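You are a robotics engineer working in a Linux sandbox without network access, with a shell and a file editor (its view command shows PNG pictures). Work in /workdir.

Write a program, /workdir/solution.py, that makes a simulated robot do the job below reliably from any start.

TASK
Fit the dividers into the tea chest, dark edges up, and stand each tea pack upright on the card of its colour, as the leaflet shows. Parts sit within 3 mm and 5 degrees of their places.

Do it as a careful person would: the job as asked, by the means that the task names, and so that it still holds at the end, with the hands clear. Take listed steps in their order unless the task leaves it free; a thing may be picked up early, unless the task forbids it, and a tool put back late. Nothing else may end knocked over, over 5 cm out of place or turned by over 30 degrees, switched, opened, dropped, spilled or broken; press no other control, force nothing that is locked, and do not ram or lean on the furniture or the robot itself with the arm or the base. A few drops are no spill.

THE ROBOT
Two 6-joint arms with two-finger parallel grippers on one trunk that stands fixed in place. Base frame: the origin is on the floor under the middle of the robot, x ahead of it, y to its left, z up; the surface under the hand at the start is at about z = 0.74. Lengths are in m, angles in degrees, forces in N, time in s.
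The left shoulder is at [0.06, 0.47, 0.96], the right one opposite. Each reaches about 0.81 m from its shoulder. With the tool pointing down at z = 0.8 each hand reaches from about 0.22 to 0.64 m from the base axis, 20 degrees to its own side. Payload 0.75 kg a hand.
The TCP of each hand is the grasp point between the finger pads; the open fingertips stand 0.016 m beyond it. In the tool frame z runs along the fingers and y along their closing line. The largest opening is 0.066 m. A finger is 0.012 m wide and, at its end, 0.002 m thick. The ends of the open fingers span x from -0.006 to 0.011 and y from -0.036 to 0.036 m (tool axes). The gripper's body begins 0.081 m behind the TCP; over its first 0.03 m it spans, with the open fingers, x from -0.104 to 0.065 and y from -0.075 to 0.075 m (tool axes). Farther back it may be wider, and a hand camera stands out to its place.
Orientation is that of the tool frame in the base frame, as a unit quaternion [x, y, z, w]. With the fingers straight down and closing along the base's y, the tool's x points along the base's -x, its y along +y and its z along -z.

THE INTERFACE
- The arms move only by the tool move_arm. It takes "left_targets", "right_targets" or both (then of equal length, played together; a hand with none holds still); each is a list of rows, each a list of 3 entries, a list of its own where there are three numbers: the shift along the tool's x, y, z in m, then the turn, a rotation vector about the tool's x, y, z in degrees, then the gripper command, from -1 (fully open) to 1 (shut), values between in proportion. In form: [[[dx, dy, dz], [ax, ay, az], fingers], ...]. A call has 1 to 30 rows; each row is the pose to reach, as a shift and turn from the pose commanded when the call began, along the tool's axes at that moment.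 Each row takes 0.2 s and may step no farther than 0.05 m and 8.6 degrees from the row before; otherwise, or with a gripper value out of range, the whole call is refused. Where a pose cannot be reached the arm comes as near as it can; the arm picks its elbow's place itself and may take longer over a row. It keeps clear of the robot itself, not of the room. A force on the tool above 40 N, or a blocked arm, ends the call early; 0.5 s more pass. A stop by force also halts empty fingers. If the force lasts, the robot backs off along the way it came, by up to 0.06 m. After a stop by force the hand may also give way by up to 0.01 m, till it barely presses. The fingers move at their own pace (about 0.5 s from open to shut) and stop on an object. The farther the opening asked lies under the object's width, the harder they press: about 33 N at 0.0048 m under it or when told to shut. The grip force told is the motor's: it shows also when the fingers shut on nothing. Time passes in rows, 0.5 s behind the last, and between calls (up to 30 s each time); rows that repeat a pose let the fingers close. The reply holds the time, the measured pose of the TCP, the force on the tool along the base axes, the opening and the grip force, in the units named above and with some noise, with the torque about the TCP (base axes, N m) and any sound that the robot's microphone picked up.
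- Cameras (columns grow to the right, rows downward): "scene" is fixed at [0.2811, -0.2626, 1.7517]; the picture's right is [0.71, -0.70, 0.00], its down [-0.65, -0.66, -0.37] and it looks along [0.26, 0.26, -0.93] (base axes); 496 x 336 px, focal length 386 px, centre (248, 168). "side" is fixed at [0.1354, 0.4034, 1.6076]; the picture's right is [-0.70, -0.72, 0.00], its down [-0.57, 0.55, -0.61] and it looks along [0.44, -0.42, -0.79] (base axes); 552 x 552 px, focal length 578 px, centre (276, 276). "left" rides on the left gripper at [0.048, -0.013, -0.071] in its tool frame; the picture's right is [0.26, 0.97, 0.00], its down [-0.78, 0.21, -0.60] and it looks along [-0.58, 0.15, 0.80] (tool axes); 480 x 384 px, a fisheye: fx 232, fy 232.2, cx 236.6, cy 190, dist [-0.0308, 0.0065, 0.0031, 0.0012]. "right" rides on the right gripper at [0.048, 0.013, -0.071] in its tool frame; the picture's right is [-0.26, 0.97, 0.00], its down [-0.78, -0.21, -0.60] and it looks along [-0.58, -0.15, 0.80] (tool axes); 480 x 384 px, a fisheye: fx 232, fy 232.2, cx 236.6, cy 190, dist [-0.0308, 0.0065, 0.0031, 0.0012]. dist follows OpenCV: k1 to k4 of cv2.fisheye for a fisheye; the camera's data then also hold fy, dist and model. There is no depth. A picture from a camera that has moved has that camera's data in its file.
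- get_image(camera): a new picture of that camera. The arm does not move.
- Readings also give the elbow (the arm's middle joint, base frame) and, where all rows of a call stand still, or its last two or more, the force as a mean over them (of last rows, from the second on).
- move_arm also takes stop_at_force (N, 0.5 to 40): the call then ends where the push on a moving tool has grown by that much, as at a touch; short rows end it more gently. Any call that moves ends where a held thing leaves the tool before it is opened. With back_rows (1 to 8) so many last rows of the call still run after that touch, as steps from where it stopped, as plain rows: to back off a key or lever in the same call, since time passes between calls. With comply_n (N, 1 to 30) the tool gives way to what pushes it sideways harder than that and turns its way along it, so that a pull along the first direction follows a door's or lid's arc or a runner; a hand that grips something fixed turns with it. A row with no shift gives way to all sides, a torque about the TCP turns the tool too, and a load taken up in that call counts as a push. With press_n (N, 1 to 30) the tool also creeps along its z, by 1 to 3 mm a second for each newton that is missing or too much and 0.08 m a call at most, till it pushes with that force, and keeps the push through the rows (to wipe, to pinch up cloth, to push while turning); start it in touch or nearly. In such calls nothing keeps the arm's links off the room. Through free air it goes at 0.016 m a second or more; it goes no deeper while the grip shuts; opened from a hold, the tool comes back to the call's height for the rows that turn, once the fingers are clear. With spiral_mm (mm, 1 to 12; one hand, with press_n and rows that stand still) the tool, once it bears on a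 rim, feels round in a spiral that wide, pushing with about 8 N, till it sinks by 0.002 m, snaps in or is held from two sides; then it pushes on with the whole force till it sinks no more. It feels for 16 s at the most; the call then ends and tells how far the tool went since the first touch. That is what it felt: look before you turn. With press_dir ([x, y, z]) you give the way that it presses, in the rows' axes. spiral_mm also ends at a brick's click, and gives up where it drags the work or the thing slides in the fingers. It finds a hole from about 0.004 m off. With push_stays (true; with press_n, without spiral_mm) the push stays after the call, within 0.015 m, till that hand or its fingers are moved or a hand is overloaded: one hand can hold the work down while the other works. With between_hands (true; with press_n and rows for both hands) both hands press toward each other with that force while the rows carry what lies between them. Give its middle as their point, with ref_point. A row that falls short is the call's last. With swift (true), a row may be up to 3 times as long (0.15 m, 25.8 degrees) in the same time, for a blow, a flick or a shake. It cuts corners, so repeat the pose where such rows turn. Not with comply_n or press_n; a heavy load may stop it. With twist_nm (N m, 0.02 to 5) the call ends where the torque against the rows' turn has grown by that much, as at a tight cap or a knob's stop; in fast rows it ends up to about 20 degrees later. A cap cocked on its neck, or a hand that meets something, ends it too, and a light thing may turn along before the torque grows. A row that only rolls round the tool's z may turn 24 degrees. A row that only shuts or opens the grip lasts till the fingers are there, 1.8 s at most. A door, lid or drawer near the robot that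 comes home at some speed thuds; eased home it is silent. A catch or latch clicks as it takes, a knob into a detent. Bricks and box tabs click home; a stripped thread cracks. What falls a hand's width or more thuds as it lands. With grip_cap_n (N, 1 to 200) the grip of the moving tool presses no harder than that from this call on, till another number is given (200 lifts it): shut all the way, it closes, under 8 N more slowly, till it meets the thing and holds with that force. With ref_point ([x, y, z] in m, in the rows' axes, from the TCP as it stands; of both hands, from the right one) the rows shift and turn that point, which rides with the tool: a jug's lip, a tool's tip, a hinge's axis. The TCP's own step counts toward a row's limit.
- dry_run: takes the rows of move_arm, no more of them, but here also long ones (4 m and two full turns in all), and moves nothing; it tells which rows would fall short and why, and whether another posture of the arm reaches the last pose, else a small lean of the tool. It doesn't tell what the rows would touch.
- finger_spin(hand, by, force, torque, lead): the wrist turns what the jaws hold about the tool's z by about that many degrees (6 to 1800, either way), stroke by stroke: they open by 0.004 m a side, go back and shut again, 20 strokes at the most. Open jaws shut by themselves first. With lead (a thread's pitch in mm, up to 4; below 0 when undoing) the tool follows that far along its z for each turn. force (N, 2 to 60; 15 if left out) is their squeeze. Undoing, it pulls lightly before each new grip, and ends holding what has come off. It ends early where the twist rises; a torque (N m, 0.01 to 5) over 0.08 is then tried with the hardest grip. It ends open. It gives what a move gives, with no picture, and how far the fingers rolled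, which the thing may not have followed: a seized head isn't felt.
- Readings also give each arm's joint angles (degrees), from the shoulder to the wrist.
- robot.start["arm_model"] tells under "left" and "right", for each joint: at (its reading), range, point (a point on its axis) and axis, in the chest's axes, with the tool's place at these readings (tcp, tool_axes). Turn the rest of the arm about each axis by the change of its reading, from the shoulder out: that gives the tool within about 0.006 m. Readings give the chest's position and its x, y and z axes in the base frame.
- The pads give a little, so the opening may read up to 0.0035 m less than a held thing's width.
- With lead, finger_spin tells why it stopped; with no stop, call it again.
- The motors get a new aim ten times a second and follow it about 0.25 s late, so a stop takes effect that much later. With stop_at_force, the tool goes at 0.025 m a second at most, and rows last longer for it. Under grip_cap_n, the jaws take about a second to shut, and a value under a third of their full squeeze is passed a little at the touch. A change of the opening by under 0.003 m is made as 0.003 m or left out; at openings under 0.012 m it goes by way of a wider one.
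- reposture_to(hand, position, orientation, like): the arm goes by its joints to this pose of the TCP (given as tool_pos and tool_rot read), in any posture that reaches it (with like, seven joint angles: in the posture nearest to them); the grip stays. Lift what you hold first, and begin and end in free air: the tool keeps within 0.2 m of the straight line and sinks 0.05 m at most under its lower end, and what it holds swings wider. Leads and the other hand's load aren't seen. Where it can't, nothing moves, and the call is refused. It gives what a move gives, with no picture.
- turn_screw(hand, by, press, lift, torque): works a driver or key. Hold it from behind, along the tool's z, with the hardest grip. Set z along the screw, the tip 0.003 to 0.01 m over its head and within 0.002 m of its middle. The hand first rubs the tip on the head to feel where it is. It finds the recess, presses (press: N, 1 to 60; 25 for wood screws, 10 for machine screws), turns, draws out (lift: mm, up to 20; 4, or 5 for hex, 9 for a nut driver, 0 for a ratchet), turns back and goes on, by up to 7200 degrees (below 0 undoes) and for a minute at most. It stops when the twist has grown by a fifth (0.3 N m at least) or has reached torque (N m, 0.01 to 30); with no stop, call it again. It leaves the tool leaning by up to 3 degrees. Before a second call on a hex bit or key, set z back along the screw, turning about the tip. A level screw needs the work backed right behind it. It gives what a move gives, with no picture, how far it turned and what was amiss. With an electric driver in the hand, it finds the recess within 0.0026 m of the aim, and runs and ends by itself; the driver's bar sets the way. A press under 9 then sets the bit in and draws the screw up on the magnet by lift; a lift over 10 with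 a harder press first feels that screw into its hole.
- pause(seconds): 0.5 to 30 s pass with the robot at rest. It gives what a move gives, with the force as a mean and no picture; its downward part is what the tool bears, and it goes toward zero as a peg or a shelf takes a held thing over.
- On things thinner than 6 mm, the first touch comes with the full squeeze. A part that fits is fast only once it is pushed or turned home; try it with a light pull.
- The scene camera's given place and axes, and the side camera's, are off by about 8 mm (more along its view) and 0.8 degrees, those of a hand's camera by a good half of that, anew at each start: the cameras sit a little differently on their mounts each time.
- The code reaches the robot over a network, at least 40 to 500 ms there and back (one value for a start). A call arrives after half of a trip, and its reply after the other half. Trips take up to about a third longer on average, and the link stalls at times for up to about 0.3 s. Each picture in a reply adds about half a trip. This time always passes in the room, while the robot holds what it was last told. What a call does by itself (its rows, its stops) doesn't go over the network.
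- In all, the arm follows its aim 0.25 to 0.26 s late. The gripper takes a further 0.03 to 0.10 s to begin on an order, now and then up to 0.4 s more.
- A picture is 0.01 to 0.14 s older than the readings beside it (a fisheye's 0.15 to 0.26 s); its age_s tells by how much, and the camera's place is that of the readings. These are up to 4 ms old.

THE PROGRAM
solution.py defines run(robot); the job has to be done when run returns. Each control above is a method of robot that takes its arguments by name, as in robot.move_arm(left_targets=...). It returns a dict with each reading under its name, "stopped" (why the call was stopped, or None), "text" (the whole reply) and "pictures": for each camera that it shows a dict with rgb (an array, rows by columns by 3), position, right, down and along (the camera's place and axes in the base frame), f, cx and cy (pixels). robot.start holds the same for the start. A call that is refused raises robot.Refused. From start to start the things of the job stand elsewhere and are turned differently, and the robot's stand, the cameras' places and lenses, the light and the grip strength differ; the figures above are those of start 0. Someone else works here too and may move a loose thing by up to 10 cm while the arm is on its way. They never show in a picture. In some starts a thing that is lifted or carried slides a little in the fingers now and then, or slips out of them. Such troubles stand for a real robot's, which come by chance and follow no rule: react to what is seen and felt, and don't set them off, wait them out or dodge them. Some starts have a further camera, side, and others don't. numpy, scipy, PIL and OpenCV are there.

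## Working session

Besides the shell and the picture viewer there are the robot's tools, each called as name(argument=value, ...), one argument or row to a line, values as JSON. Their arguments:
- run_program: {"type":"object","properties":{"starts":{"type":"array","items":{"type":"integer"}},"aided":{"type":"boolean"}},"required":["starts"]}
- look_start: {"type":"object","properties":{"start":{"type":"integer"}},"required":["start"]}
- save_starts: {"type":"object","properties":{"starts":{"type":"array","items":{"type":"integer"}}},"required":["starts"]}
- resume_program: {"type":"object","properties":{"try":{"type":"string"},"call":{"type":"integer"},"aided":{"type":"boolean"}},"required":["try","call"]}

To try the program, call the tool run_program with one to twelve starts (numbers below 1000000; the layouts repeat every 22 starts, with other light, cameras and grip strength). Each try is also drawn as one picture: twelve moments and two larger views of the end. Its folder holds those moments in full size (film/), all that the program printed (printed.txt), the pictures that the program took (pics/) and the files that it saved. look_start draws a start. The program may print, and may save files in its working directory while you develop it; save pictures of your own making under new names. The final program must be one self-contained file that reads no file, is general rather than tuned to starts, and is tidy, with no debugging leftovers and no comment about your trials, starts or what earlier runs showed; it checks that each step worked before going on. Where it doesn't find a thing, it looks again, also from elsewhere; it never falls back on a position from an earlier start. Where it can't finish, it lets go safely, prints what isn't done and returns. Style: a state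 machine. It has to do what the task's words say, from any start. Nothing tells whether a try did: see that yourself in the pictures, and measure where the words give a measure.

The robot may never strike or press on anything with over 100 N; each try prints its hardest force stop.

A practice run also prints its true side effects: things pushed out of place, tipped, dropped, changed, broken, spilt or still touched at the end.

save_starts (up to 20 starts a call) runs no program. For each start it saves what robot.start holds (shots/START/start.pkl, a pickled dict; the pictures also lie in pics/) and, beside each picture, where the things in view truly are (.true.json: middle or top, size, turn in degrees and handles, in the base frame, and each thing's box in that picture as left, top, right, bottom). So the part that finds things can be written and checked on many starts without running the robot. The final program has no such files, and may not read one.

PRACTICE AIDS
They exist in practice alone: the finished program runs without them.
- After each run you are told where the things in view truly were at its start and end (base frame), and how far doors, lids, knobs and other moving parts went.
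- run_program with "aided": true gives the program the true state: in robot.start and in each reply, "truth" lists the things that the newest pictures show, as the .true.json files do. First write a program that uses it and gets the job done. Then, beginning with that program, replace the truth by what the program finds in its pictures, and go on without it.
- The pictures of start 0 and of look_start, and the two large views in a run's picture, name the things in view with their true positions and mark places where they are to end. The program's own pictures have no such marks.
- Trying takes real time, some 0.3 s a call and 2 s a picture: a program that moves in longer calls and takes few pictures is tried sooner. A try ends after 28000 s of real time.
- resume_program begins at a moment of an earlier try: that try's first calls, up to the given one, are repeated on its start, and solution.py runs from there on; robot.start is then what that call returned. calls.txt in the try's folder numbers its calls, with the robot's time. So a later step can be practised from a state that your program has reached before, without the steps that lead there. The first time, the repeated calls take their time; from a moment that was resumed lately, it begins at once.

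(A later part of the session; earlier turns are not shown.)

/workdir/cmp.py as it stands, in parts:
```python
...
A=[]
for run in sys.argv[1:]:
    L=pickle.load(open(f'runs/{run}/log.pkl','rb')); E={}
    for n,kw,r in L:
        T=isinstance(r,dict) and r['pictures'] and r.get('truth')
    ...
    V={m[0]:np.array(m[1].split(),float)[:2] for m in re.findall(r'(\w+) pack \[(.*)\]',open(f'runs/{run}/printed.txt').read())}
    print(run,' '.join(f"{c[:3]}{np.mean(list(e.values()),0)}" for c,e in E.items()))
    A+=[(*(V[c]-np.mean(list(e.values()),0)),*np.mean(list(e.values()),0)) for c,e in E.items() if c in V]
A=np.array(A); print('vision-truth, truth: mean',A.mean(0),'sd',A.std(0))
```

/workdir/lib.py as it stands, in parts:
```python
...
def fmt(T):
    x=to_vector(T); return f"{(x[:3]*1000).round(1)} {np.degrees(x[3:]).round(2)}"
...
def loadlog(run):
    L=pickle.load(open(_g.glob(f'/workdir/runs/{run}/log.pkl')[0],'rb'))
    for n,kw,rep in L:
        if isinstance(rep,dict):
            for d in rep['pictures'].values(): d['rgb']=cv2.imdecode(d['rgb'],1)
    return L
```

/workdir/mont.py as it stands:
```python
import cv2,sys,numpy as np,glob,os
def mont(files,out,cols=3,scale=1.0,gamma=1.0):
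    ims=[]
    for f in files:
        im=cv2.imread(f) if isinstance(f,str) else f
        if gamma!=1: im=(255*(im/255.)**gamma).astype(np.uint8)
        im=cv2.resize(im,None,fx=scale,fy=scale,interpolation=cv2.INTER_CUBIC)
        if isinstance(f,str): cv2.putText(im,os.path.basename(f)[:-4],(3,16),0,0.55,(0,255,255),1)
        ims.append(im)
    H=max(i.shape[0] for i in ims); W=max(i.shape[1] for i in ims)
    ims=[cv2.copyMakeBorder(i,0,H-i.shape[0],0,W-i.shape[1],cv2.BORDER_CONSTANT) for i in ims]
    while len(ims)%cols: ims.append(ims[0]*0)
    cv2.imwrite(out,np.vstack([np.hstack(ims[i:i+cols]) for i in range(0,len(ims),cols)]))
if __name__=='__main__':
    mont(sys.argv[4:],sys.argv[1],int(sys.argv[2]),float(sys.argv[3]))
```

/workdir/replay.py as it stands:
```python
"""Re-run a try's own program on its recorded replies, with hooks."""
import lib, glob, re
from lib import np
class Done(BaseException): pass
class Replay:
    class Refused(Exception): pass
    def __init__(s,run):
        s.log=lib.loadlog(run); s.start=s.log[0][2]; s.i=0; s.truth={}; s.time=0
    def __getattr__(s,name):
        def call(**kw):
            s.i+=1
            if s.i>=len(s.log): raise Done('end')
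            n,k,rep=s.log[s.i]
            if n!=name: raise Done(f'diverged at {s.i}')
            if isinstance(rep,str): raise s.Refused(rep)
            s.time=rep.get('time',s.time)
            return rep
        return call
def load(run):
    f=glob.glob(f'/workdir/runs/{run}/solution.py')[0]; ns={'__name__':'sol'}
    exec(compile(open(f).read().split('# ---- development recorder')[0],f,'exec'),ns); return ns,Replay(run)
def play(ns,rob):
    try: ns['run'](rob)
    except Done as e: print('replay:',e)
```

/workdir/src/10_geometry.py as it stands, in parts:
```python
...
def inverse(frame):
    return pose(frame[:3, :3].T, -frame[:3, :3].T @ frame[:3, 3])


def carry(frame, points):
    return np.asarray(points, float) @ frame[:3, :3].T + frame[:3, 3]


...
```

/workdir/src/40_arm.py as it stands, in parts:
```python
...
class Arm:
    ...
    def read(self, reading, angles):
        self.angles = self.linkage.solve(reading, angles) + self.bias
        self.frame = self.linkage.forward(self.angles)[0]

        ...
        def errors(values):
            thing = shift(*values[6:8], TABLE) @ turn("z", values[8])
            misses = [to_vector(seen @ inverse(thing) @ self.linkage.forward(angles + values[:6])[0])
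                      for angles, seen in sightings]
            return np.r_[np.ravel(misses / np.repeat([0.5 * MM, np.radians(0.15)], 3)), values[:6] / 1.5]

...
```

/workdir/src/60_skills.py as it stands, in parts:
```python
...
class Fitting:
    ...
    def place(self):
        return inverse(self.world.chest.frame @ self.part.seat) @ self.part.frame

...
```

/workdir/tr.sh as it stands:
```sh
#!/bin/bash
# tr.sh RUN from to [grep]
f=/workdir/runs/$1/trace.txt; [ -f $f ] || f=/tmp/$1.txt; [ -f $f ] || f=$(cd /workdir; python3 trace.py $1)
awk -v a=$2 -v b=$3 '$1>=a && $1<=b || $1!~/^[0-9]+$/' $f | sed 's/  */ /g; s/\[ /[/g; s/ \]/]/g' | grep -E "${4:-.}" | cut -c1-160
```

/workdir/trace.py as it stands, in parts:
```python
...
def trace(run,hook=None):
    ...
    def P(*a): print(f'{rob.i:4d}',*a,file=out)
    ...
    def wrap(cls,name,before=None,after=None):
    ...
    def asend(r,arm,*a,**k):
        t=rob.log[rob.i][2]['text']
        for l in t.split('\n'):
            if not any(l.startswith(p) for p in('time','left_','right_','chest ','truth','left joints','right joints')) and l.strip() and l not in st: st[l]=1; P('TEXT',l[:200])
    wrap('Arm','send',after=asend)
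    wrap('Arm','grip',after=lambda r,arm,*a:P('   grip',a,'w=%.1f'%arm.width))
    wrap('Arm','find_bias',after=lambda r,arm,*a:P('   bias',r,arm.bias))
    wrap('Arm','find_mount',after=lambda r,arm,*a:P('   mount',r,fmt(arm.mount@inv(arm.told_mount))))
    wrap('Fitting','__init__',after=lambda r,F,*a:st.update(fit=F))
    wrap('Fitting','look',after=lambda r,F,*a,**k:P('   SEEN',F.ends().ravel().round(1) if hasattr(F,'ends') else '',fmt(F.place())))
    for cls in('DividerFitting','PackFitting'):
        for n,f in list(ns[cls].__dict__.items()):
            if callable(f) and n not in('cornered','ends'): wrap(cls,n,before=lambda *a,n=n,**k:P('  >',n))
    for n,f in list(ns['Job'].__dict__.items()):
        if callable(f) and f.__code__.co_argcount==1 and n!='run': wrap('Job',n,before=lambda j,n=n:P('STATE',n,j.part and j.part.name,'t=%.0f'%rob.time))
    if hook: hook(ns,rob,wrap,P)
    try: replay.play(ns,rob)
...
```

run_program(
  starts=[0,3,4,6,7,8,9,10],
  aided=true,
)

```text
start 0: the program ran to its end; ended at 586 s after 386 calls; force stops 0; side effects: none; picture: runs/018_start0/film.png
truly, at the start (base frame, m): long divider middle [0.591, 0.281, 0.773], turned -82.0 degrees; short divider middle [0.413, 0.256, 0.773], turned -82.0 degrees; short divider middle [0.472, 0.265, 0.773], turned -82.0 degrees; short divider middle [0.531, 0.273, 0.773], turned -82.0 degrees; black tea pack middle [0.608, -0.383, 0.785], turned -82.0 degrees; blue tea pack middle [0.486, -0.233, 0.785], turned -86.0 degrees; green tea pack middle [0.699, -0.289, 0.785], turned -86.0 degrees; yellow tea pack middle [0.507, -0.396, 0.785], turned -83.0 degrees; red tea pack middle [0.587, -0.22, 0.785], turned -85.0 degrees; orange tea pack middle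 [0.688, -0.207, 0.785], turned -84.0 degrees; purple tea pack middle [0.497, -0.315, 0.785], turned -81.0 degrees; white tea pack middle [0.618, -0.302, 0.785], turned -94.0 degrees; divider holder middle [0.502, 0.269, 0.753], turned -82.0 degrees; divider tray middle [0.522, 0.271, 0.746], turned -82.0 degrees; tea chest middle [0.516, -0.015, 0.77], turned -83.0 degrees
truly, at the end (base frame, m): long divider middle [0.494, 0.003, 0.774], turned -81.0 degrees; short divider middle [0.486, 0.05, 0.774], turned 10.0 degrees; short divider middle [0.501, -0.045, 0.774], turned 10.0 degrees; short divider middle [0.494, 0.002, 0.774], turned 9.0 degrees; black tea pack middle [0.521, 0.081, 0.792], turned -80.0 degrees; blue tea pack middle [0.529, 0.034, 0.792], turned -80.0 degrees; green tea pack middle [0.538, -0.015, 0.792], turned -80.0 degrees; yellow tea pack middle [0.543, -0.061, 0.792], turned -81.0 degrees; red tea pack middle [0.442, 0.066, 0.792], turned -81.0 degrees; orange tea pack middle [0.454, 0.019, 0.792], turned -81.0 degrees; purple tea pack middle [0.458, -0.028, 0.792], turned -80.0 degrees; white tea pack middle [0.466, -0.074, 0.792], turned -80.0 degrees; breakfast tray middle [0.364, 0.742, 0.749], turned -83.0 degrees; cocoa drink box middle [0.319, -0.841, 0.757], turned 9.0 degrees; raisin box middle [0.443, -0.825, 0.75], turned 5.0 degrees
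long divider [-0.1 -0.4  0.3 -0.1 -0.4  0.9]
short divider [ 0.2 -0.5 -0.2  0.2 -0.5 -0.2]
short divider [-0.1 -0.6 -0.6 -0.1 -0.2 -0.6]
short divider [ 0.6  0.1 -0.5  0.6 -0.6 -0.5]
black pack [0.7 0.8 0.1 0.7 1.  0. ]
blue pack [0.4 1.2 0.6 0.4 1.2 0.5]
green pack [ 1.1 -0.1  0.8  1.1 -0.   0.6]
yellow pack [-0.7  1.   0.4 -0.7  1.   0.6]
red pack [-1.3 -0.7  0.5 -1.3 -0.8  0.7]
orange pack [ 0.7  0.1  0.5  0.7 -1.4  0.5]
purple pack [-1.5 -0.9  0.3 -1.5 -0.   0.5]
white pack [-1.3  0.   0.8 -1.3  0.7  1. ]

start 3: the program ran to its end; ended at 569 s after 369 calls; force stops 0; side effects: none; picture: runs/018_start3/film.png
truly, at the start (base frame, m): long divider middle [0.55, 0.304, 0.773], turned -76.0 degrees; short divider middle [0.375, 0.26, 0.773], turned -76.0 degrees; short divider middle [0.433, 0.275, 0.773], turned -76.0 degrees; short divider middle [0.492, 0.289, 0.773], turned -76.0 degrees; black tea pack middle [0.645, -0.385, 0.785], turned -76.0 degrees; blue tea pack middle [0.51, -0.248, 0.785], turned -80.0 degrees; green tea pack middle [0.727, -0.282, 0.785], turned -80.0 degrees; yellow tea pack middle [0.546, -0.408, 0.785], turned -77.0 degrees; red tea pack middle [0.609, -0.225, 0.785], turned -79.0 degrees; orange tea pack middle [0.708, -0.202, 0.785], turned -78.0 degrees; purple tea pack middle [0.528, -0.328, 0.785], turned -75.0 degrees; white tea pack middle [0.627, -0.305, 0.785], turned -74.0 degrees; cocoa drink box middle [0.402, -0.869, 0.757], turned 15.0 degrees; raisin box middle [0.524, -0.841, 0.75], turned 11.0 degrees; divider holder middle [0.463, 0.282, 0.753], turned -76.0 degrees; divider tray middle [0.482, 0.287, 0.746], turned -76.0 degrees
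truly, at the end (base frame, m): long divider middle [0.494, 0.009, 0.774], turned -76.0 degrees; short divider middle [0.482, 0.055, 0.774], turned 14.0 degrees; short divider middle [0.507, -0.038, 0.774], turned 14.0 degrees; short divider middle [0.495, 0.009, 0.774], turned 14.0 degrees; black tea pack middle [0.513, 0.088, 0.792], turned -76.0 degrees; blue tea pack middle [0.524, 0.042, 0.792], turned -76.0 degrees; green tea pack middle [0.537, -0.006, 0.792], turned -75.0 degrees; yellow tea pack middle [0.548, -0.051, 0.792], turned -75.0 degrees; red tea pack middle [0.438, 0.068, 0.792], turned -76.0 degrees; orange tea pack middle [0.45, 0.023, 0.792], turned -76.0 degrees; purple tea pack middle [0.461, -0.025, 0.792], turned -75.0 degrees; white tea pack middle [0.472, -0.07, 0.792], turned -77.0 degrees; breakfast tray middle [0.293, 0.711, 0.749], turned -77.0 degrees; cocoa drink box middle [0.402, -0.869, 0.757], turned 15.0 degrees
long divider [ 0.5 -0.4  0.3  1.  -0.4  0.8]
short divider [ 0.5 -0.5 -0.1  0.5 -0.5 -0.1]
short divider [ 0.6 -0.6 -0.2  0.6 -0.9 -0.3]
short divider [ 0.4 -0.3 -0.2  0.4 -0.4 -0.3]
black pack [-1.2  0.2  0.2 -1.2  0.2  0.3]
blue pack [-1.5  0.5  0.3 -1.5  0.5  0.3]
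green pack [-1.9 -0.8  0.6 -1.9 -0.5  0.5]
yellow pack [-2.   0.2  0.3 -2.   0.8  0.6]
red pack [-1.7 -0.2  0.9 -1.7 -0.8  1.2]
orange pack [-2.6  1.1  0.8 -2.6  0.9  1. ]
purple pack [-2.4  0.3  0.8 -2.4  0.4  1. ]
white pack [-2.7  1.7  1.  -2.7  0.8  1.4]

start 4: the program ran to its end; ended at 563 s after 391 calls; force stops 0; side effects: none; picture: runs/018_start4/film.png
truly, at the start (base frame, m): long divider middle [0.58, 0.294, 0.773], turned -78.0 degrees; short divider middle [0.403, 0.258, 0.773], turned -78.0 degrees; short divider middle [0.462, 0.27, 0.773], turned -78.0 degrees; short divider middle [0.521, 0.282, 0.773], turned -78.0 degrees; black tea pack middle [0.628, -0.374, 0.785], turned -80.0 degrees; blue tea pack middle [0.501, -0.229, 0.785], turned -84.0 degrees; green tea pack middle [0.715, -0.277, 0.785], turned -84.0 degrees; yellow tea pack middle [0.528, -0.391, 0.785], turned -81.0 degrees; red tea pack middle [0.601, -0.213, 0.785], turned -83.0 degrees; orange tea pack middle [0.702, -0.196, 0.785], turned -82.0 degrees; purple tea pack middle [0.514, -0.31, 0.785], turned -79.0 degrees; white tea pack middle [0.615, -0.293, 0.785], turned -78.0 degrees; divider holder middle [0.492, 0.276, 0.753], turned -78.0 degrees; tea chest middle [0.522, -0.01, 0.77], turned -81.0 degrees; divider tray middle [0.511, 0.28, 0.746], turned -78.0 degrees; cocoa drink box middle [0.357, -0.844, 0.757], turned 11.0 degrees
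truly, at the end (base frame, m): long divider middle [0.517, -0.015, 0.774], turned -82.0 degrees; short divider middle [0.51, 0.032, 0.774], turned 8.0 degrees; short divider middle [0.524, -0.063, 0.774], turned 8.0 degrees; short divider middle [0.517, -0.016, 0.774], turned 8.0 degrees; black tea pack middle [0.545, 0.061, 0.792], turned -82.0 degrees; blue tea pack middle [0.55, 0.014, 0.792], turned -82.0 degrees; green tea pack middle [0.558, -0.034, 0.792], turned -82.0 degrees; yellow tea pack middle [0.564, -0.082, 0.792], turned -82.0 degrees; red tea pack middle [0.467, 0.05, 0.792], turned -83.0 degrees; orange tea pack middle [0.472, 0.004, 0.792], turned -83.0 degrees; purple tea pack middle [0.479, -0.045, 0.792], turned -82.0 degrees; white tea pack middle [0.487, -0.091, 0.792], turned -81.0 degrees; breakfast tray middle [0.34, 0.74, 0.749], turned -81.0 degrees; cocoa drink box middle [0.357, -0.844, 0.757], turned 11.0 degrees; raisin box middle [0.48, -0.823, 0.75], turned 7.0 degrees
long divider [ 0.5 -0.1  0.8  1.4 -0.1  1.7]
short divider [ 0.7 -0.4 -0.5  0.7 -0.5 -0.4]
short divider [ 0.7 -0.5 -0.7  0.7 -0.6 -0.7]
short divider [ 0.8 -0.5 -0.7  0.8 -0.9 -0.6]
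black pack [-0.9  0.4  0.8 -0.9 -0.1  0.6]
blue pack [-1.5  1.1  0.5 -1.5  0.9  0.4]
green pack [-1.2 -0.2  0.4 -1.2 -0.2  0.4]
yellow pack [-2.1 -0.3  0.4 -2.1 -0.3  0.6]
red pack [-1.9  0.7  0.3 -1.9 -0.   0.5]
orange pack [-3.8  1.9  0.3 -3.8  0.9  0.4]
purple pack [-2.5  0.   0.6 -2.5 -0.1  0.8]
white pack [-1.2  0.3  0.7 -1.3  1.9  1. ]

start 6: the program ran to its end; ended at 594 s after 391 calls; force stops 0; side effects: none; picture: runs/018_start6/film.png
truly, at the start (base frame, m): long divider middle [0.647, 0.24, 0.773], turned -95.0 degrees; short divider middle [0.467, 0.256, 0.773], turned -95.0 degrees; short divider middle [0.527, 0.25, 0.773], turned -95.0 degrees; short divider middle [0.587, 0.245, 0.773], turned -95.0 degrees; black tea pack middle [0.517, -0.423, 0.785], turned -94.0 degrees; blue tea pack middle [0.43, -0.251, 0.785], turned -98.0 degrees; green tea pack middle [0.626, -0.351, 0.785], turned -98.0 degrees; yellow tea pack middle [0.416, -0.414, 0.785], turned -95.0 degrees; red tea pack middle [0.532, -0.26, 0.785], turned -97.0 degrees; orange tea pack middle [0.633, -0.269, 0.785], turned -96.0 degrees; purple tea pack middle [0.423, -0.333, 0.785], turned -93.0 degrees; white tea pack middle [0.525, -0.342, 0.785], turned -92.0 degrees; tea chest middle [0.506, -0.044, 0.77], turned -95.0 degrees; divider holder middle [0.557, 0.248, 0.753], turned -95.0 degrees; tea tray middle [0.525, -0.342, 0.746], turned -95.0 degrees; divider tray middle [0.577, 0.246, 0.746], turned -95.0 degrees
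truly, at the end (base frame, m): long divider middle [0.505, -0.017, 0.774], turned -91.0 degrees; short divider middle [0.507, 0.031, 0.774], turned -1.0 degrees; short divider middle [0.504, -0.066, 0.774], turned -1.0 degrees; short divider middle [0.506, -0.017, 0.774], turned -1.0 degrees; black tea pack middle [0.545, 0.054, 0.792], turned -91.0 degrees; blue tea pack middle [0.543, 0.008, 0.792], turned -92.0 degrees; green tea pack middle [0.542, -0.04, 0.792], turned -92.0 degrees; yellow tea pack middle [0.542, -0.089, 0.792], turned -91.0 degrees; red tea pack middle [0.467, 0.056, 0.792], turned -91.0 degrees; orange tea pack middle [0.466, 0.008, 0.792], turned -91.0 degrees; purple tea pack middle [0.464, -0.04, 0.792], turned -92.0 degrees; white tea pack middle [0.466, -0.088, 0.792], turned -91.0 degrees; cocoa drink box middle [0.136, -0.809, 0.757], turned -3.0 degrees; raisin box middle [0.261, -0.82, 0.75], turned -7.0 degrees; cheese pack middle [0.375, -0.83, 0.75], turned -4.0 degrees; breakfast tray middle [0.52, 0.728, 0.749], turned -95.0 degrees
the orange pack is not to be seen
long divider [-0.1 -0.5 -0.   0.7 -0.5  0.5]
short divider [ 0.5  0.  -0.6  0.5  0.6 -0.4]
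short divider [ 0.5 -0.3 -0.7  0.5 -0.5 -0.6]
short divider [ 0.7 -0.1 -0.6  0.7  0.  -0.5]
black pack [-0.4 -0.   0.2 -0.5  0.4  0.2]
blue pack [-1.6  1.9  0.6 -1.6  1.4  0.6]
green pack [-1.4  2.3  0.2 -1.4  1.7  0.2]
yellow pack [-0.5  0.4 -0.8 -0.5  0.4 -0.6]
red pack [-0.7  1.2  0.3 -0.7  0.9  0.5]
orange pack [-1.3  0.5  0.4 -1.3  0.5  0.7]
purple pack [-1.9  1.4  0.6 -1.9  0.6  0.7]
white pack [0.2 0.2 0.3 0.2 0.6 0.7]

start 7: the program ran to its end; ended at 53 s after 33 calls; force stops 0; side effects: none; picture: runs/018_start7/film.png
truly, at the start (base frame, m): long divider middle [0.696, 0.295, 0.773], turned -100.0 degrees; short divider middle [0.518, 0.327, 0.773], turned -100.0 degrees; short divider middle [0.578, 0.317, 0.773], turned -100.0 degrees; short divider middle [0.637, 0.306, 0.773], turned -100.0 degrees; black tea pack middle [0.507, -0.354, 0.785], turned -99.0 degrees; blue tea pack middle [0.436, -0.174, 0.785], turned -103.0 degrees; green tea pack middle [0.622, -0.291, 0.785], turned -103.0 degrees; yellow tea pack middle [0.407, -0.335, 0.785], turned -100.0 degrees; red tea pack middle [0.537, -0.192, 0.785], turned -102.0 degrees; orange tea pack middle [0.637, -0.21, 0.785], turned -101.0 degrees; purple tea pack middle [0.422, -0.255, 0.785], turned -98.0 degrees; white tea pack middle [0.496, -0.276, 0.785], turned 18.0 degrees; tea chest middle [0.53, 0.025, 0.77], turned -100.0 degrees; divider holder middle [0.607, 0.311, 0.753], turned -100.0 degrees; divider tray middle [0.627, 0.308, 0.746], turned -100.0 degrees
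truly, at the end (base frame, m): long divider middle [0.696, 0.295, 0.773], turned -100.0 degrees; short divider middle [0.518, 0.327, 0.773], turned -100.0 degrees; short divider middle [0.578, 0.317, 0.773], turned -100.0 degrees; short divider middle [0.637, 0.306, 0.773], turned -100.0 degrees; black tea pack middle [0.507, -0.354, 0.785], turned -99.0 degrees; blue tea pack middle [0.436, -0.174, 0.785], turned -103.0 degrees; green tea pack middle [0.622, -0.291, 0.785], turned -103.0 degrees; yellow tea pack middle [0.407, -0.335, 0.785], turned -100.0 degrees; red tea pack middle [0.537, -0.192, 0.785], turned -102.0 degrees; orange tea pack middle [0.637, -0.21, 0.785], turned -101.0 degrees; purple tea pack middle [0.422, -0.255, 0.785], turned -98.0 degrees; white tea pack middle [0.496, -0.276, 0.785], turned 18.0 degrees; tea chest middle [0.53, 0.025, 0.77], turned -100.0 degrees; divider holder middle [0.607, 0.311, 0.753], turned -100.0 degrees; divider tray middle [0.627, 0.308, 0.746], turned -100.0 degrees; raisin box middle [0.217, -0.726, 0.75], turned -12.0 degrees
the chest moved while it was measured

start 8: the program ran to its end; ended at 599 s after 366 calls; force stops 0; side effects: none; picture: runs/018_start8/film.png
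truly, at the start (base frame, m): long divider middle [0.613, 0.272, 0.773], turned -93.0 degrees; short divider middle [0.433, 0.28, 0.773], turned -93.0 degrees; short divider middle [0.493, 0.278, 0.773], turned -93.0 degrees; short divider middle [0.553, 0.275, 0.773], turned -93.0 degrees; black tea pack middle [0.525, -0.371, 0.785], turned -91.0 degrees; blue tea pack middle [0.428, -0.204, 0.785], turned -95.0 degrees; green tea pack middle [0.63, -0.293, 0.785], turned -95.0 degrees; yellow tea pack middle [0.423, -0.368, 0.785], turned -92.0 degrees; red tea pack middle [0.53, -0.207, 0.785], turned -94.0 degrees; orange tea pack middle [0.632, -0.211, 0.785], turned -93.0 degrees; purple tea pack middle [0.426, -0.286, 0.785], turned -90.0 degrees; white tea pack middle [0.528, -0.289, 0.785], turned -89.0 degrees; tea chest middle [0.493, 0.007, 0.77], turned -92.0 degrees; tea tray middle [0.528, -0.289, 0.746], turned -92.0 degrees; divider holder middle [0.523, 0.276, 0.753], turned -93.0 degrees; divider tray middle [0.543, 0.275, 0.746], turned -93.0 degrees
truly, at the end (base frame, m): long divider middle [0.469, -0.026, 0.774], turned -91.0 degrees; short divider middle [0.47, 0.021, 0.774], turned 0.0 degrees; short divider middle [0.468, -0.075, 0.774], turned 0.0 degrees; short divider middle [0.469, -0.027, 0.774], turned 0.0 degrees; black tea pack middle [0.507, 0.046, 0.792], turned -91.0 degrees; blue tea pack middle [0.507, -0.003, 0.792], turned -90.0 degrees; green tea pack middle [0.507, -0.05, 0.792], turned -90.0 degrees; yellow tea pack middle [0.507, -0.099, 0.792], turned -90.0 degrees; red tea pack middle [0.429, 0.047, 0.792], turned -90.0 degrees; orange tea pack middle [0.43, -0.002, 0.792], turned -90.0 degrees; purple tea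 pack middle [0.428, -0.051, 0.792], turned -90.0 degrees; white tea pack middle [0.429, -0.099, 0.792], turned -90.0 degrees; cocoa drink box middle [0.165, -0.777, 0.757], turned 0.0 degrees; raisin box middle [0.29, -0.781, 0.75], turned -4.0 degrees; cheese pack middle [0.405, -0.785, 0.75], turned -1.0 degrees; breakfast tray middle [0.465, 0.779, 0.749], turned -92.0 degrees
long divider [ 0.3 -0.1 -0.2  0.4 -0.1  0.3]
short divider [ 0.7 -0.2 -0.4  0.7 -0.3 -0.3]
short divider [ 0.  -0.6 -0.5  0.  -0.8 -0.5]
short divider [ 0.7 -0.3 -0.6  0.7 -0.8 -0.6]
black pack [-1.4  0.5 -0.  -1.4  0.   0.1]
blue pack [-1.3 -0.6  0.6 -1.3 -0.5  0.6]
green pack [-1.   0.5  0.4 -1.   1.2  0.4]
yellow pack [-0.6 -0.3  0.4 -0.6 -0.1  0.5]
red pack [-1.7  1.1  0.5 -1.7  1.7  0.8]
orange pack [-1.2  0.2  0.9 -1.2  0.2  1.1]
purple pack [-2.1 -0.8  0.5 -2.1 -0.5  0.8]
white pack [-1.5 -0.7  1.  -1.5 -0.5  1.3]

start 9: the program ran to its end; ended at 520 s after 303 calls; force stops 0; side effects: none; picture: runs/018_start9/film.png
truly, at the start (base frame, m): long divider middle [0.635, 0.322, 0.773], turned -94.0 degrees; short divider middle [0.455, 0.333, 0.773], turned -94.0 degrees; short divider middle [0.515, 0.329, 0.773], turned -94.0 degrees; short divider middle [0.575, 0.326, 0.773], turned -94.0 degrees; black tea pack middle [0.536, -0.364, 0.785], turned -92.0 degrees; blue tea pack middle [0.442, -0.195, 0.785], turned -96.0 degrees; green tea pack middle [0.642, -0.287, 0.785], turned -96.0 degrees; yellow tea pack middle [0.434, -0.359, 0.785], turned -93.0 degrees; red tea pack middle [0.544, -0.2, 0.785], turned -95.0 degrees; orange tea pack middle [0.646, -0.205, 0.785], turned -94.0 degrees; purple tea pack middle [0.438, -0.277, 0.785],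 turned -91.0 degrees; white tea pack middle [0.559, -0.303, 0.785], turned 85.0 degrees; divider holder middle [0.545, 0.328, 0.753], turned -94.0 degrees; divider tray middle [0.565, 0.326, 0.746], turned -94.0 degrees; tea chest middle [0.509, 0.015, 0.77], turned -93.0 degrees; tea tray middle [0.54, -0.282, 0.746], turned -93.0 degrees
truly, at the end (base frame, m): long divider middle [0.32, -0.021, 0.774], turned -86.0 degrees; short divider middle [0.317, 0.027, 0.774], turned 4.0 degrees; short divider middle [0.323, -0.069, 0.774], turned 4.0 degrees; short divider middle [0.32, -0.021, 0.774], turned 4.0 degrees; black tea pack middle [0.354, 0.054, 0.792], turned -86.0 degrees; blue tea pack middle [0.357, 0.005, 0.792], turned -87.0 degrees; green tea pack middle [0.36, -0.043, 0.792], turned -87.0 degrees; yellow tea pack middle [0.363, -0.09, 0.792], turned -87.0 degrees; red tea pack middle [0.277, 0.049, 0.792], turned -86.0 degrees; orange tea pack middle [0.646, -0.205, 0.785], turned -94.0 degrees; purple tea pack middle [0.438, -0.277, 0.785], turned -91.0 degrees; white tea pack middle [0.559, -0.303, 0.785], turned 85.0 degrees; tea tray middle [0.54, -0.282, 0.746], turned -93.0 degrees; tea chest leaflet middle [0.832, 0.031, 0.873], turned -91.0 degrees; tea chest middle [0.32, -0.021, 0.77], turned -86.0 degrees; breakfast tray middle [0.491, 0.786, 0.749], turned -93.0 degrees
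the orange pack is not to be seen
long divider [ 0.3 -0.4  0.   0.4 -0.4  0.5]
short divider [ 0.7 -0.5 -0.5  0.7 -0.4 -0.4]
short divider [ 0.6 -0.6 -0.5  0.6 -0.8 -0.5]
short divider [ 0.6 -0.2 -0.5  0.6 -0.4 -0.5]
black pack [-0.2  0.4 -0.4 -0.2  0.8 -0.4]
blue pack [-0.8 -0.5  0.4 -0.8 -0.5  0.4]
green pack [-0.8  0.2  0.4 -0.8 -0.8  0.4]
yellow pack [-0.7  0.4  0.2 -0.7  0.2  0.4]
red pack [-0.3  1.   0.3 -0.3  1.3  0.5]
the right arm does not reach [ 0.63 -0.19  0.85]

start 10: the program ran to its end; ended at 151 s after 99 calls; force stops 0; side effects: none; picture: runs/018_start10/film.png
truly, at the start (base frame, m): long divider middle [0.63, 0.312, 0.773], turned -87.0 degrees; short divider middle [0.45, 0.303, 0.773], turned -87.0 degrees; short divider middle [0.51, 0.306, 0.773], turned -87.0 degrees; short divider middle [0.57, 0.309, 0.773], turned -87.0 degrees; black tea pack middle [0.593, -0.363, 0.785], turned -86.0 degrees; blue tea pack middle [0.483, -0.204, 0.785], turned -90.0 degrees; green tea pack middle [0.691, -0.276, 0.785], turned -90.0 degrees; yellow tea pack middle [0.491, -0.368, 0.785], turned -87.0 degrees; red tea pack middle [0.585, -0.199, 0.785], turned -89.0 degrees; orange tea pack middle [0.687, -0.194, 0.785], turned -88.0 degrees; purple tea pack middle [0.487, -0.286, 0.785], turned -85.0 degrees; white tea pack middle [0.6, -0.274, 0.785], turned -102.0 degrees; cocoa drink box middle [0.269, -0.797, 0.757], turned 5.0 degrees; raisin box middle [0.394, -0.791, 0.75], turned 1.0 degrees; cheese pack middle [0.509, -0.785, 0.75], turned 4.0 degrees; tea chest middle [0.53, 0.012, 0.77], turned -87.0 degrees
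truly, at the end (base frame, m): long divider middle [0.317, -0.024, 0.774], turned -86.0 degrees; short divider middle [0.428, 0.308, 0.773], turned -87.0 degrees; short divider middle [0.487, 0.311, 0.773], turned -87.0 degrees; short divider middle [0.548, 0.319, 0.773], turned -87.0 degrees; black tea pack middle [0.593, -0.363, 0.785], turned -86.0 degrees; blue tea pack middle [0.483, -0.204, 0.785], turned -90.0 degrees; green tea pack middle [0.691, -0.276, 0.785], turned -90.0 degrees; yellow tea pack middle [0.491, -0.368, 0.785], turned -87.0 degrees; red tea pack middle [0.585, -0.199, 0.785], turned -89.0 degrees; orange tea pack middle [0.687, -0.194, 0.785], turned -88.0 degrees; purple tea pack middle [0.487, -0.286, 0.785], turned -85.0 degrees; white tea pack middle [0.6, -0.274, 0.785], turned -102.0 degrees; divider holder middle [0.517, 0.312, 0.753], turned -87.0 degrees; divider tray middle [0.537, 0.313, 0.746], turned -87.0 degrees; cocoa drink box middle [0.269, -0.797, 0.757], turned 5.0 degrees; raisin box middle [0.394, -0.791, 0.75], turned 1.0 degrees
long divider [ 0.3 -0.6 -0.2  0.2 -0.6  0.4]
the left arm stopped: stopped in row 7 (left hand): the held thing left the tool; the commanded pose is now the measured one
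```

```bash
cd /workdir && cat > trall.sh <<'E'
#!/bin/bash
# trall.sh NNN: trace all tries of a run, two at a time
cd /workdir; ls runs | grep "^$1" | OMP_NUM_THREADS=1 OPENBLAS_NUM_THREADS=1 xargs -P2 -n1 python3 trace.py > /dev/null
E
chmod +x trall.sh; python3 - <<'E'
s=open('trace.py').read()
s=s.replace("    wrap('Fitting','__init__'","""    def aheld(r,w,view,part):
        d=ns['to_vector'](inv(st['held'])@part.local)
        if abs(d[:3]).max()>.003 or abs(d[3:]).max()>.04: P('   SLID',part.name,fmt(inv(st['held'])@part.local))
    wrap('World','locate_held',before=lambda w,v,part:st.update(held=part.local),after=aheld)
    wrap('Fitting','__init__'""")
open('trace.py','w').write(s)
E
./trall.sh 018; python3 cmp.py 018_start{0,3,4,6,8,9}; grep SLID runs/018*/trace.txt | sed 's/  */ /g; s/runs.//; s/.trace.txt//'; ./tr.sh 018_start10 94 100; ./tr.sh 018_start7 0 40 "fit|bias|mount"
```

```text
018_start0 bla[0.9 1. ] blu[0.4 1. ] gre[ 1.8 -0.2] yel[-0.7  0.9] red[-0.3 -0.8] ora[ 2.2 -0. ] pur[-1.3  0.1] whi[-0.8  1. ]
018_start3 bla[-1.5 -0.3] blu[-2.1  0.7] gre[-1.9 -1.3] yel[-1.5  0.6] red[-1.5 -0.5] ora[-1.2  0.4] pur[-1.9 -0.6] whi[-2.5  0.4]
018_start4 bla[ 0.3 -0.7] blu[-0.6  0.3] gre[-0.4 -0.7] yel[-1.3 -0.7] red[-0.8 -0.3] ora[-1.6  0.7] pur[-1.4 -0.3] whi[-0.3  0.7]
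018_start6 bla[ 0.5 -0.3] blu[-1.1  1.7] gre[-1.8  1.7] yel[-0.5  0.6] red[0.5 1.4] ora[-0.2  0.4] pur[-0.8  1.4] whi[0.5 0.3]
018_start8 bla[-0.2  0.1] blu[ 0.3 -1. ] gre[-0.2  0.9] yel[ 0.3 -0.2] red[-0.2  1.2] ora[0.2 0.1] pur[-1.4 -0.9] whi[ 0.1 -1.1]
018_start9 bla[0.1 0.4] blu[-0.3 -0.6] gre[-0.6 -0.7] yel[-0.9  0.2] red[1.  0.8]
vision-truth, truth: mean [-0.7  0.2 -0.5  0.2] sd [0.6 0.5 1.  0.8]
018_start0: 233 SLID green pack [-1.5 -0. -9.9] [-0.38 2.4 0.17]
018_start0: 283 SLID red pack [-0.1 0. -5.7] [-0.04 -0.01 0.27]
018_start4: 344 SLID purple pack [ -0.2 0.4 -11. ] [-0.02 0.15 -0.26]
 94 move l [552. 341. 823.] err [0.4 -0.8 1.2] [-0.1 -0.4 0.] w=30.0 F=[0.4, 0.5, 1.0]
 95 fit divider holder q=0.94 n=403 d= [-0.9 -0.4 -1.4] [-0.2 -0.31 -0.18]
 95 fit short divider q=0.91 n=192 d= [-0.1 0. 0.2] [0.1 0.02 -0.04]
 96 move l [551. 341. 787.] err [0.6 0.1 1.9] [-0.1 -0.3 -0.] w=30.0 F=[0.3, 0.0, 0.5]
 97 fit divider holder q=0.89 n=308 d= [-0.1 0.6 -1.3] [-0.17 -0.43 0.16]
 97 fit short divider q=0.92 n=192 d= [-0.1 -0.1 0.1] [-0.09 0.15 0.02]
 98 grip (0.0, 200) w=7.0
 99 PRINT the left arm stopped: stopped in row 7 (left hand): the held thing left the tool; the commanded pose is now the measured one
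 8 mount True [7. 0.6 -6.] [-0.06 0.33 0.2]
 10 fit chest q=0.96 n=474 d= [-0.2 -18.1 3.4] [-2.96 -1.55 1.46]
 12 fit chest q=0.86 n=622 d= [-4.1 -1.2 -8.9] [-0.32 0.88 0.8]
 14 fit chest q=0.90 n=636 d= [4.1 -2.9 1.4] [0.32 -0.18 -0.88]
 16 fit chest q=0.81 n=631 d= [-6. 4.7 -3.7] [0.02 0.4 0.76]
 16 bias True [-0. -0.13 0.42 2.45 -2.49 -0.94]
 18 fit red pack q=0.79 n=208 d= [-8.7 -0.3 1.3] [0.07 -0.51 -0.94]
 18 fit orange pack q=0.49 n=69 d= [0.5 -1.8 0.2] [0.11 0.04 -0.44]
 18 fit orange pack q=0.64 n=107 d= [-6.7 2.9 -1.] [0.1 -0.07 -10.5]
 18 fit yellow pack q=0.20 n=165 d= [-0.5 1. -1.2] [-0.01 0.05 0.17]
 18 fit yellow pack q=0.96 n=165 d= [16.3 -8.5 0.2] [-0.36 -0.26 0.64]
 18 fit green pack q=0.95 n=153 d= [-3.1 2.6 0.1] [0.08 -0.48 -2.28]
 18 fit blue pack q=0.78 n=120 d= [-6.3 -1.2 1.9] [0.13 -0.53 -2.07]
 18 fit purple pack q=0.91 n=140 d= [-1.9 -2.3 0.4] [0.22 -0.17 1.94]
 18 fit white pack q=0.82 n=178 d= [-1.9 -2.9 3.] [0.31 -0.47 -0.94]
 18 fit black pack q=0.82 n=207 d= [0.6 -0.7 0.1] [0.01 -0.33 1.32]
 18 fit tea tray q=0.83 n=162 d= [-4.6 0. -2.9] [0.06 -0.09 2.44]
 25 mount True [3.1 0.9 -3.1] [-0.01 -0.08 -0.18]
 27 fit chest q=0.92 n=528 d= [-12.4 24. 1.2] [0.53 3.63 4.18]
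 29 fit chest q=0.88 n=613 d= [12.2 -3.5 12.8] [-0.26 -0.41 0.55]
 31 fit chest q=0.87 n=648 d= [-12.9 -13.8 -4.3] [-0.72 0.41 -1.42]
 33 fit chest q=0.85 n=666 d= [9.1 1. 8.5] [-0.03 -0.53 -0.]
 33 bias False [0. 0. 0. 0. 0. 0.]
```

```bash
cd /workdir && cat > t_a.py <<'E'
from lib import *
import replay
L=loadlog('018_start10'); n,kw,r=L[99]; print(np.array([x[0] for x in kw['left_targets']])[:,2]*1e3, L[98][2]['left_tool_pos'],r['left_tool_pos'],r['left_width'],r['time']-L[98][2]['time']); print(r['text'][:300])
for run in ('018_start7','018_start0','018_start3','018_start4','018_start6','018_start8','018_start9','018_start10','017_start1','017_start2','017_start5'):
    ns,rob=replay.load(run); ls=ns['least_squares']; S=[]
    def l2(*a,**k):
        r=ls(*a,**k); print(run,'max %.1f rms %.1f'%(abs(r.fun).max(),r.fun.std()),r.x[:6]); 
        if run=='018_start7': print(r.fun[:24].reshape(4,6).round(1))
        return r
    fb=ns['Arm'].find_bias
    def fb2(arm,s):
        r=fb(arm,s); S.append(1)
        if len(S)==2: raise replay.Done('')
        return r
    ns['least_squares']=l2; ns['Arm'].find_bias=fb2; ns['print']=lambda *a:0; replay.play(ns,rob)
E
python3 t_a.py | grep -v replay; ./tr.sh 018_start9 298 310
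```

```text
[-26.45 -34.83 -43.2  -55.01 -66.81 -78.6  -90.39 -90.39] [0.5475, 0.3365, 0.7907] [0.5486, 0.3373, 0.8557] 0.0 1.9000000000000057
time: 150.8
left_tool_pos: [0.5486, 0.3373, 0.8557]
left_tool_rot: [0.703, 0.709, -0.046, 0.033]
left_ft_force: [0.6, -0.1, -1.5]
left_ft_torque: [0.01, -0.03, -0.03]
left_width: 0.0
left_grip_force: 17.6
left_joint angles: [12.7, 36.5, 0.0, 75.4, 6.9, 67.9, -79.4]
left_elbow: [0.2812, 0.42, 1.1659]
018_start7 max 4.9 rms 1.4 [-0.   -0.13  0.42  2.45 -2.49 -0.94]
[[ 1.5  0.8  1.6  0.9  0.1 -0.4]
 [ 2.1 -0.2 -4.9  0.2  1.9  1. ]
 [-1.5  0.1  1.7  0.  -0.  -0.7]
 [ 0.2 -1.1  0.6  2.  -1.5  0.2]]
018_start7 max 6.0 rms 1.7 [ 0.    0.35 -0.06 -4.18 -1.42 -1.8 ]
[[ 2.   0.2  1.1  1.4 -0.9  0.8]
 [ 1.7 -1.3 -6.   0.8  2.5 -0.1]
 [-1.5  0.3  2.5  0.  -0.4 -0.7]
 [ 0.3  2.2  1.1 -0.9 -0.2 -0.1]]
018_start0 max 3.7 rms 1.2 [-0.    0.34  0.14 -2.68 -2.21  0.36]
018_start0 max 4.3 rms 1.2 [-0.   -0.32  1.19  0.59 -0.3  -0.68]
018_start3 max 3.7 rms 1.4 [ 0.   -0.17  0.92 -3.8  -0.12  0.81]
018_start3 max 5.3 rms 1.5 [-0.    0.25  0.4  -2.84 -0.04  1.5 ]
018_start4 max 4.2 rms 1.3 [ 0.   -0.38  0.89  2.96 -1.21  0.08]
018_start4 max 4.7 rms 1.3 [-0.   -0.33  0.99 -0.5  -1.07  1.05]
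018_start6 max 4.3 rms 1.5 [ 0.   -0.26  0.86  0.24 -0.98 -4.42]
018_start6 max 5.7 rms 1.7 [-0.   -0.22  0.33 -0.17  1.63 -2.95]
018_start8 max 4.1 rms 1.2 [ 0.   -0.26  0.76 -2.18  1.12  3.03]
018_start8 max 4.6 rms 1.4 [-0.   -0.19  1.01 -3.66 -1.48 -1.42]
018_start9 max 2.5 rms 1.0 [-0.   -0.18  0.4   3.59  0.98  2.19]
018_start9 max 4.3 rms 1.2 [ 0.   -0.17  0.88 -1.92 -1.14 -0.78]
018_start10 max 4.0 rms 1.3 [ 0.    0.2   0.29 -2.59 -0.11  0.43]
018_start10 max 4.7 rms 1.4 [-0.   -0.32  1.1  -1.72 -2.41  2.67]
017_start1 max 4.5 rms 1.5 [ 0.   -0.05  0.83 -1.14 -0.39 -0.38]
017_start1 max 4.9 rms 1.6 [ 0.   -0.04  0.82 -1.86 -3.25 -0.59]
017_start2 max 3.7 rms 1.6 [-0.   -0.59  1.37  0.61  1.46  1.51]
017_start2 max 4.9 rms 1.4 [ 0.   -0.04  0.49 -1.48 -2.65  0.  ]
017_start5 max 4.0 rms 1.4 [-0.   -0.34  1.03  3.6  -1.76 -3.37]
017_start5 max 3.9 rms 1.3 [ 0.   -0.12  0.79 -0.55 -0.46 -2.25]
 298 grip (39.0,) w=39.0
 299 move r [261. 55. 880.] err [-0.2 0.6 -2.1] [-0. 0. -0.1] w=39.0 F=[0.4, -0.3, -2.1]
 299 STATE check_part red pack t=514
 300 grip (66.0,) w=66.0
 301 fit chest q=0.80 n=319 d= [0.2 0.1 -0.4] [0.01 -0.07 0.05]
 301 fit red pack q=0.77 n=126 d= [-0. 0.9 0.4] [-0.15 -0.17 0.21]
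 301 PRINT red pack [-0.3 1. 0.3 -0.3 1.3 0.5]
 301 STATE choose_part red pack t=515
 301 STATE pick_part orange pack t=515
 302 move r [609. -212. 897.] err [1.3 -4.6 3.5] [0.2 -0.2 -0.5] w=54.0 F=[-4.3, -2.8, -0.9]
 303 fit orange pack q=0.09 n=153 d= [0.6 0.4 0.4] [-0.02 0.05 -0.56]
 303 fit orange pack q=0.94 n=143 d= [26.3 20.9 0.5] [-0.37 -0.41 -3.12]
 303 PRINT the right arm does not reach [0.63 -0.19 0.85]
```

```bash
cd /workdir && ./tr.sh 018_start3 0 2000 "STATE (fit|check)_part (blue|purple)"; a=$(./tr.sh 018_start3 0 2000 "STATE fit_part blue" | awk '{print $1}'); ./tr.sh 018_start3 $((a+1)) $((a+19)) | grep -vE "STATE|> "| cut -c1-125
```

```text
 198 STATE fit_part blue pack t=319
 209 STATE check_part blue pack t=335
 319 STATE fit_part purple pack t=493
 333 STATE check_part purple pack t=512
 199 move r [363. -5. 922.] err [-1. 0.4 -0.4] [-0.1 -0. 0.3] w=33.9 F=[0.3, 0.7, 0.8] at [-9. -7.7 95.6] [-0.07 -0.03 0.32]
 200 fit blue pack q=0.81 n=130 d= [0.6 -0.3 -0.1] [-0.29 -0.09 -0.15]
 200 fit chest q=0.88 n=235 d= [-0.3 -0.1 -0.1] [-0.01 -0.04 -0.03]
 200 SEEN [-8.7 -7.3 95.9] [-0.17 -0.01 0.47]
 201 move r [370. 3. 881.] err [0.2 -0.3 -0.8] [0. 0.2 -0.1] w=33.9 F=[-0.5, -2.3, 0.1] at [-0. -0.3 54.4] [0.03 0.19 -0.15]
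 202 fit blue pack q=0.85 n=130 d= [0.2 -0.2 -0.1] [-0.17 -0.11 -0.21]
 202 fit chest q=0.87 n=205 d= [-0.3 -0.4 -0.] [0.04 -0.05 0.04]
 202 SEEN [-0. 0.2 54.3] [0.1 0.13 -0.29]
 203 FEEL r [370. 3. 860.] err [0.5 0.2 0.3] [0.1 -0.1 0.1] w=33.9 F=[0.3, 0.7, 0.1] at [0.6 0.4 34.5] [0.12 -0.06 0.06]
 204 fit blue pack q=0.80 n=130 d= [0.1 -0.3 0.1] [-0.28 -0.05 -0.17]
 204 fit blue pack q=0.80 n=130 d= [0.1 -0.3 5.1] [-0.31 -0.06 -0.24]
 204 fit chest q=0.81 n=167 d= [-0.3 0.5 0.2] [0.07 -0.03 0.04]
 204 SEEN [0.5 -0.2 34.2] [-0.08 -0.02 -0.08]
 205 FEEL r [369. 3. 837.] err [0.4 0.6 0.4] [-0. -0. 0.3] w=33.9 F=[1.2, -1.2, 0.4] at [0.4 0.6 11.5] [-0.03 -0.04 0.25]
 206 fit blue pack q=0.79 n=103 d= [-0. -0.2 0.] [-0.22 0.02 -0.15]
 206 fit blue pack q=0.83 n=98 d= [-0. -0.3 5.] [-0.28 0.01 -0.2]
 206 fit chest q=0.78 n=125 d= [-0.1 -0.1 0.3] [0. -0.03 0.06]
 206 SEEN [0.1 0.7 11.4] [-0.02 0.06 0.05]
 207 move r [369. 3. 834.] err [-0.3 0.4 -0.5] [0.1 0.1 0.] w=33.9 F=[-0.2, 0.2, 0.6] at [-0.5 0.5 7.5] [0.06 0.13 0.02]
 208 grip (39.0,) w=38.9
 209 move r [370. 3. 894.] err [0.4 -0.2 -0.5] [0. -0. -0.4] w=38.9 F=[-0.4, 0.0, -1.1]
 210 grip (66.0,) w=65.8
 211 fit chest q=0.87 n=261 d= [0.6 -0.1 -0.1] [0.01 -0.04 -0.04]
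 211 fit blue pack q=0.72 n=126 d= [-1.5 0.3 0.3] [-0.1 0.01 -0.01]
 211 PRINT blue pack [-1.5 0.5 0.3 -1.5 0.5 0.3]
 212 move r [719. -300. 896.] err [-1.4 -4.6 3.2] [-0.2 -0.1 -0.4] w=53.9 F=[-5.0, -0.8, -0.8]
 213 fit green pack q=0.87 n=94 d= [0.4 1.3 -1.7] [0.16 -0.05 0.04]
 214 move r [719. -299. 852.] err [-1.2 -0.7 -0.9] [-0. 0.3 -0.1] w=53.9 F=[-0.2, 0.2, 0.9]
 215 fit green pack q=0.90 n=134 d= [0.2 0.4 -2.] [-0.03 -0.29 0.06]
 216 move r [719. -299. 814.] err [-0.2 0.2 -0.] [-0.2 0.3 0.1] w=53.9 F=[0.6, -0.5, 0.5]
 217 fit green pack q=0.61 n=141 d= [0.1 0.1 -2.1] [-0.06 -0.38 0.01]
 217 fit green pack q=0.61 n=141 d= [0.1 0.1 -2.1] [-0.06 -0.39 0.01]
```

```bash
cd /workdir && cat > t_r1.py <<'E'
from lib import *
import replay
for run in sys.argv[1:]:
    ns,rob=replay.load(run); ns['print']=lambda *a:None; rec={}; cur={}
    l0=ns['Fitting'].look
    def look(F):
        l0(F); rec.setdefault(F.part.name,{}).setdefault('looks',[]).append((rob.i,F.world.chest.frame,F.part.local,F.place()))
    ns['Fitting'].look=look
    r0=ns['PackFitting'].run
    def prun(F):
        r0(F); rec[F.part.name].update(tool=F.arm.frame,seat=F.part.seat)
    ns['PackFitting'].run=prun
    c0=ns['Job'].check_part
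    def chk(j):
        r=c0(j); rec[j.part.name].update(check=(rob.i,j.world.chest.frame,j.part.frame)); return r
    ns['Job'].check_part=chk
    replay.play(ns,rob); pickle.dump({k:v for k,v in rec.items() if 'pack' in k},open(f'/tmp/r_{run}.pkl','wb'))
E
export OMP_NUM_THREADS=1 OPENBLAS_NUM_THREADS=1; python3 t_r1.py 018_start{0,3,4} & python3 t_r1.py 018_start{6,8,9}; wait
python3 - <<'E'
s=open('cmp.py').read()
s=s.replace("A=[]\nfor run in sys.argv[1:]:\n","def errors(run):\n").replace("    V={m[0]","    return {c:np.mean(list(e.values()),0) for c,e in E.items()}\nA=[]\nfor run in sys.argv[1:] if __name__=='__main__' else []:\n    E=errors(run)\n    V={m[0]").replace('{np.mean(list(e.values()),0)}"','{e}"').replace("V[c]-np.mean(list(e.values()),0)),*np.mean(list(e.values()),0))","V[c]-e),*e)").replace("A=np.array(A); print","A=np.array(A)\nif len(A): print")
open('cmp.py','w').write(s)
E
cat > t_r2.py <<'E'
from lib import *
import cmp
np.set_printoptions(precision=2)
R=[]
for s in(0,3,4,6,8,9):
    run=f'018_start{s}'; E=cmp.errors(run); rec=pickle.load(open(f'/tmp/r_{run}.pkl','rb')); X=[]
    for n,r in rec.items():
        mid=lambda ch,P:carry(inverse(ch@r['seat'])@P,(0,0,.041))[:2]*1e3-E[n.split()[0]]
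        Ls=r['looks']; P=r['tool']@Ls[-1][2]
        X.append(np.r_[mid(Ls[0][1],P),mid(Ls[1][1],P),mid(Ls[2][1],P),mid(Ls[-1][1],P),mid(r['check'][1],P),mid(*r['check'][1:])])
    print(s,np.mean(X,0),np.degrees(r['check'][1][:2,2])); R+=X
print('high, mid, entered, low, check chest, check pack'); print(np.mean(R,0)); print(np.std(R,0))
R=np.array(R[:40]).reshape(5,8,-1); print(R.mean(0))
E
python3 t_r2.py
```

```text
0 [-0.85 -0.54 -0.6  -0.36 -0.42 -0.42 -0.12 -0.25 -0.58 -0.44 -0.47 -0.13] [ 0.21 -0.31]
3 [ 0.81  0.3   1.13  0.46  1.48  0.35  1.67  0.27  1.02  0.47 -0.13  0.36] [ 0.05 -0.42]
4 [ 0.66 -0.5   0.58 -0.26  0.59 -0.02  0.57  0.18  0.65 -0.45 -1.08  0.5 ] [ 0.29 -0.21]
6 [-0.03 -0.88 -0.13 -1.05 -0.09 -0.81  0.34 -0.59 -0.21 -0.92 -0.5   0.05] [ 0.02 -0.34]
8 [-0.23 -0.53 -0.52 -0.55 -0.1  -0.14 -0.13 -0.07 -0.24 -0.37 -1.09  0.18] [ 0.22 -0.01]
9 [ 0.3  -0.27  0.18 -0.12  0.25 -0.03  0.23  0.15  0.15 -0.23 -0.37  0.18] [0.01 0.09]
high, mid, entered, low, check chest, check pack
[ 0.1  -0.41  0.1  -0.33  0.29 -0.19  0.44 -0.06  0.13 -0.33 -0.62  0.19]
[0.97 0.77 1.09 0.79 1.05 0.68 0.99 0.68 0.98 0.71 0.6  0.4 ]
[[-0.5  -0.25 -0.41 -0.   -0.18  0.08  0.02  0.19 -0.23 -0.15 -0.67  0.42]
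 [-0.12 -0.68  0.17 -0.42  0.32 -0.46  0.43 -0.33  0.06 -0.52 -0.47  0.33]
 [ 0.19 -0.28  0.26 -0.3   0.43 -0.19  0.59 -0.13  0.22 -0.25 -0.44  0.33]
 [ 0.07 -0.74  0.09 -0.58  0.24 -0.37  0.42 -0.24  0.14 -0.53 -0.34 -0.12]
 [-0.06 -0.44 -0.55 -0.39 -0.06 -0.13  0.22 -0.04 -0.19 -0.15 -0.83  0.18]
 [-0.55 -0.15 -0.26 -0.13 -0.09 -0.05 -0.03  0.08 -0.42 -0.13 -1.41  0.1 ]
 [ 0.82 -0.66  0.85 -0.63  0.89 -0.35  1.23 -0.22  0.89 -0.56 -0.57  0.19]
 [ 0.73 -0.23  0.58 -0.35  0.79 -0.2   0.85 -0.05  0.54 -0.45 -0.52  0.1 ]]
```

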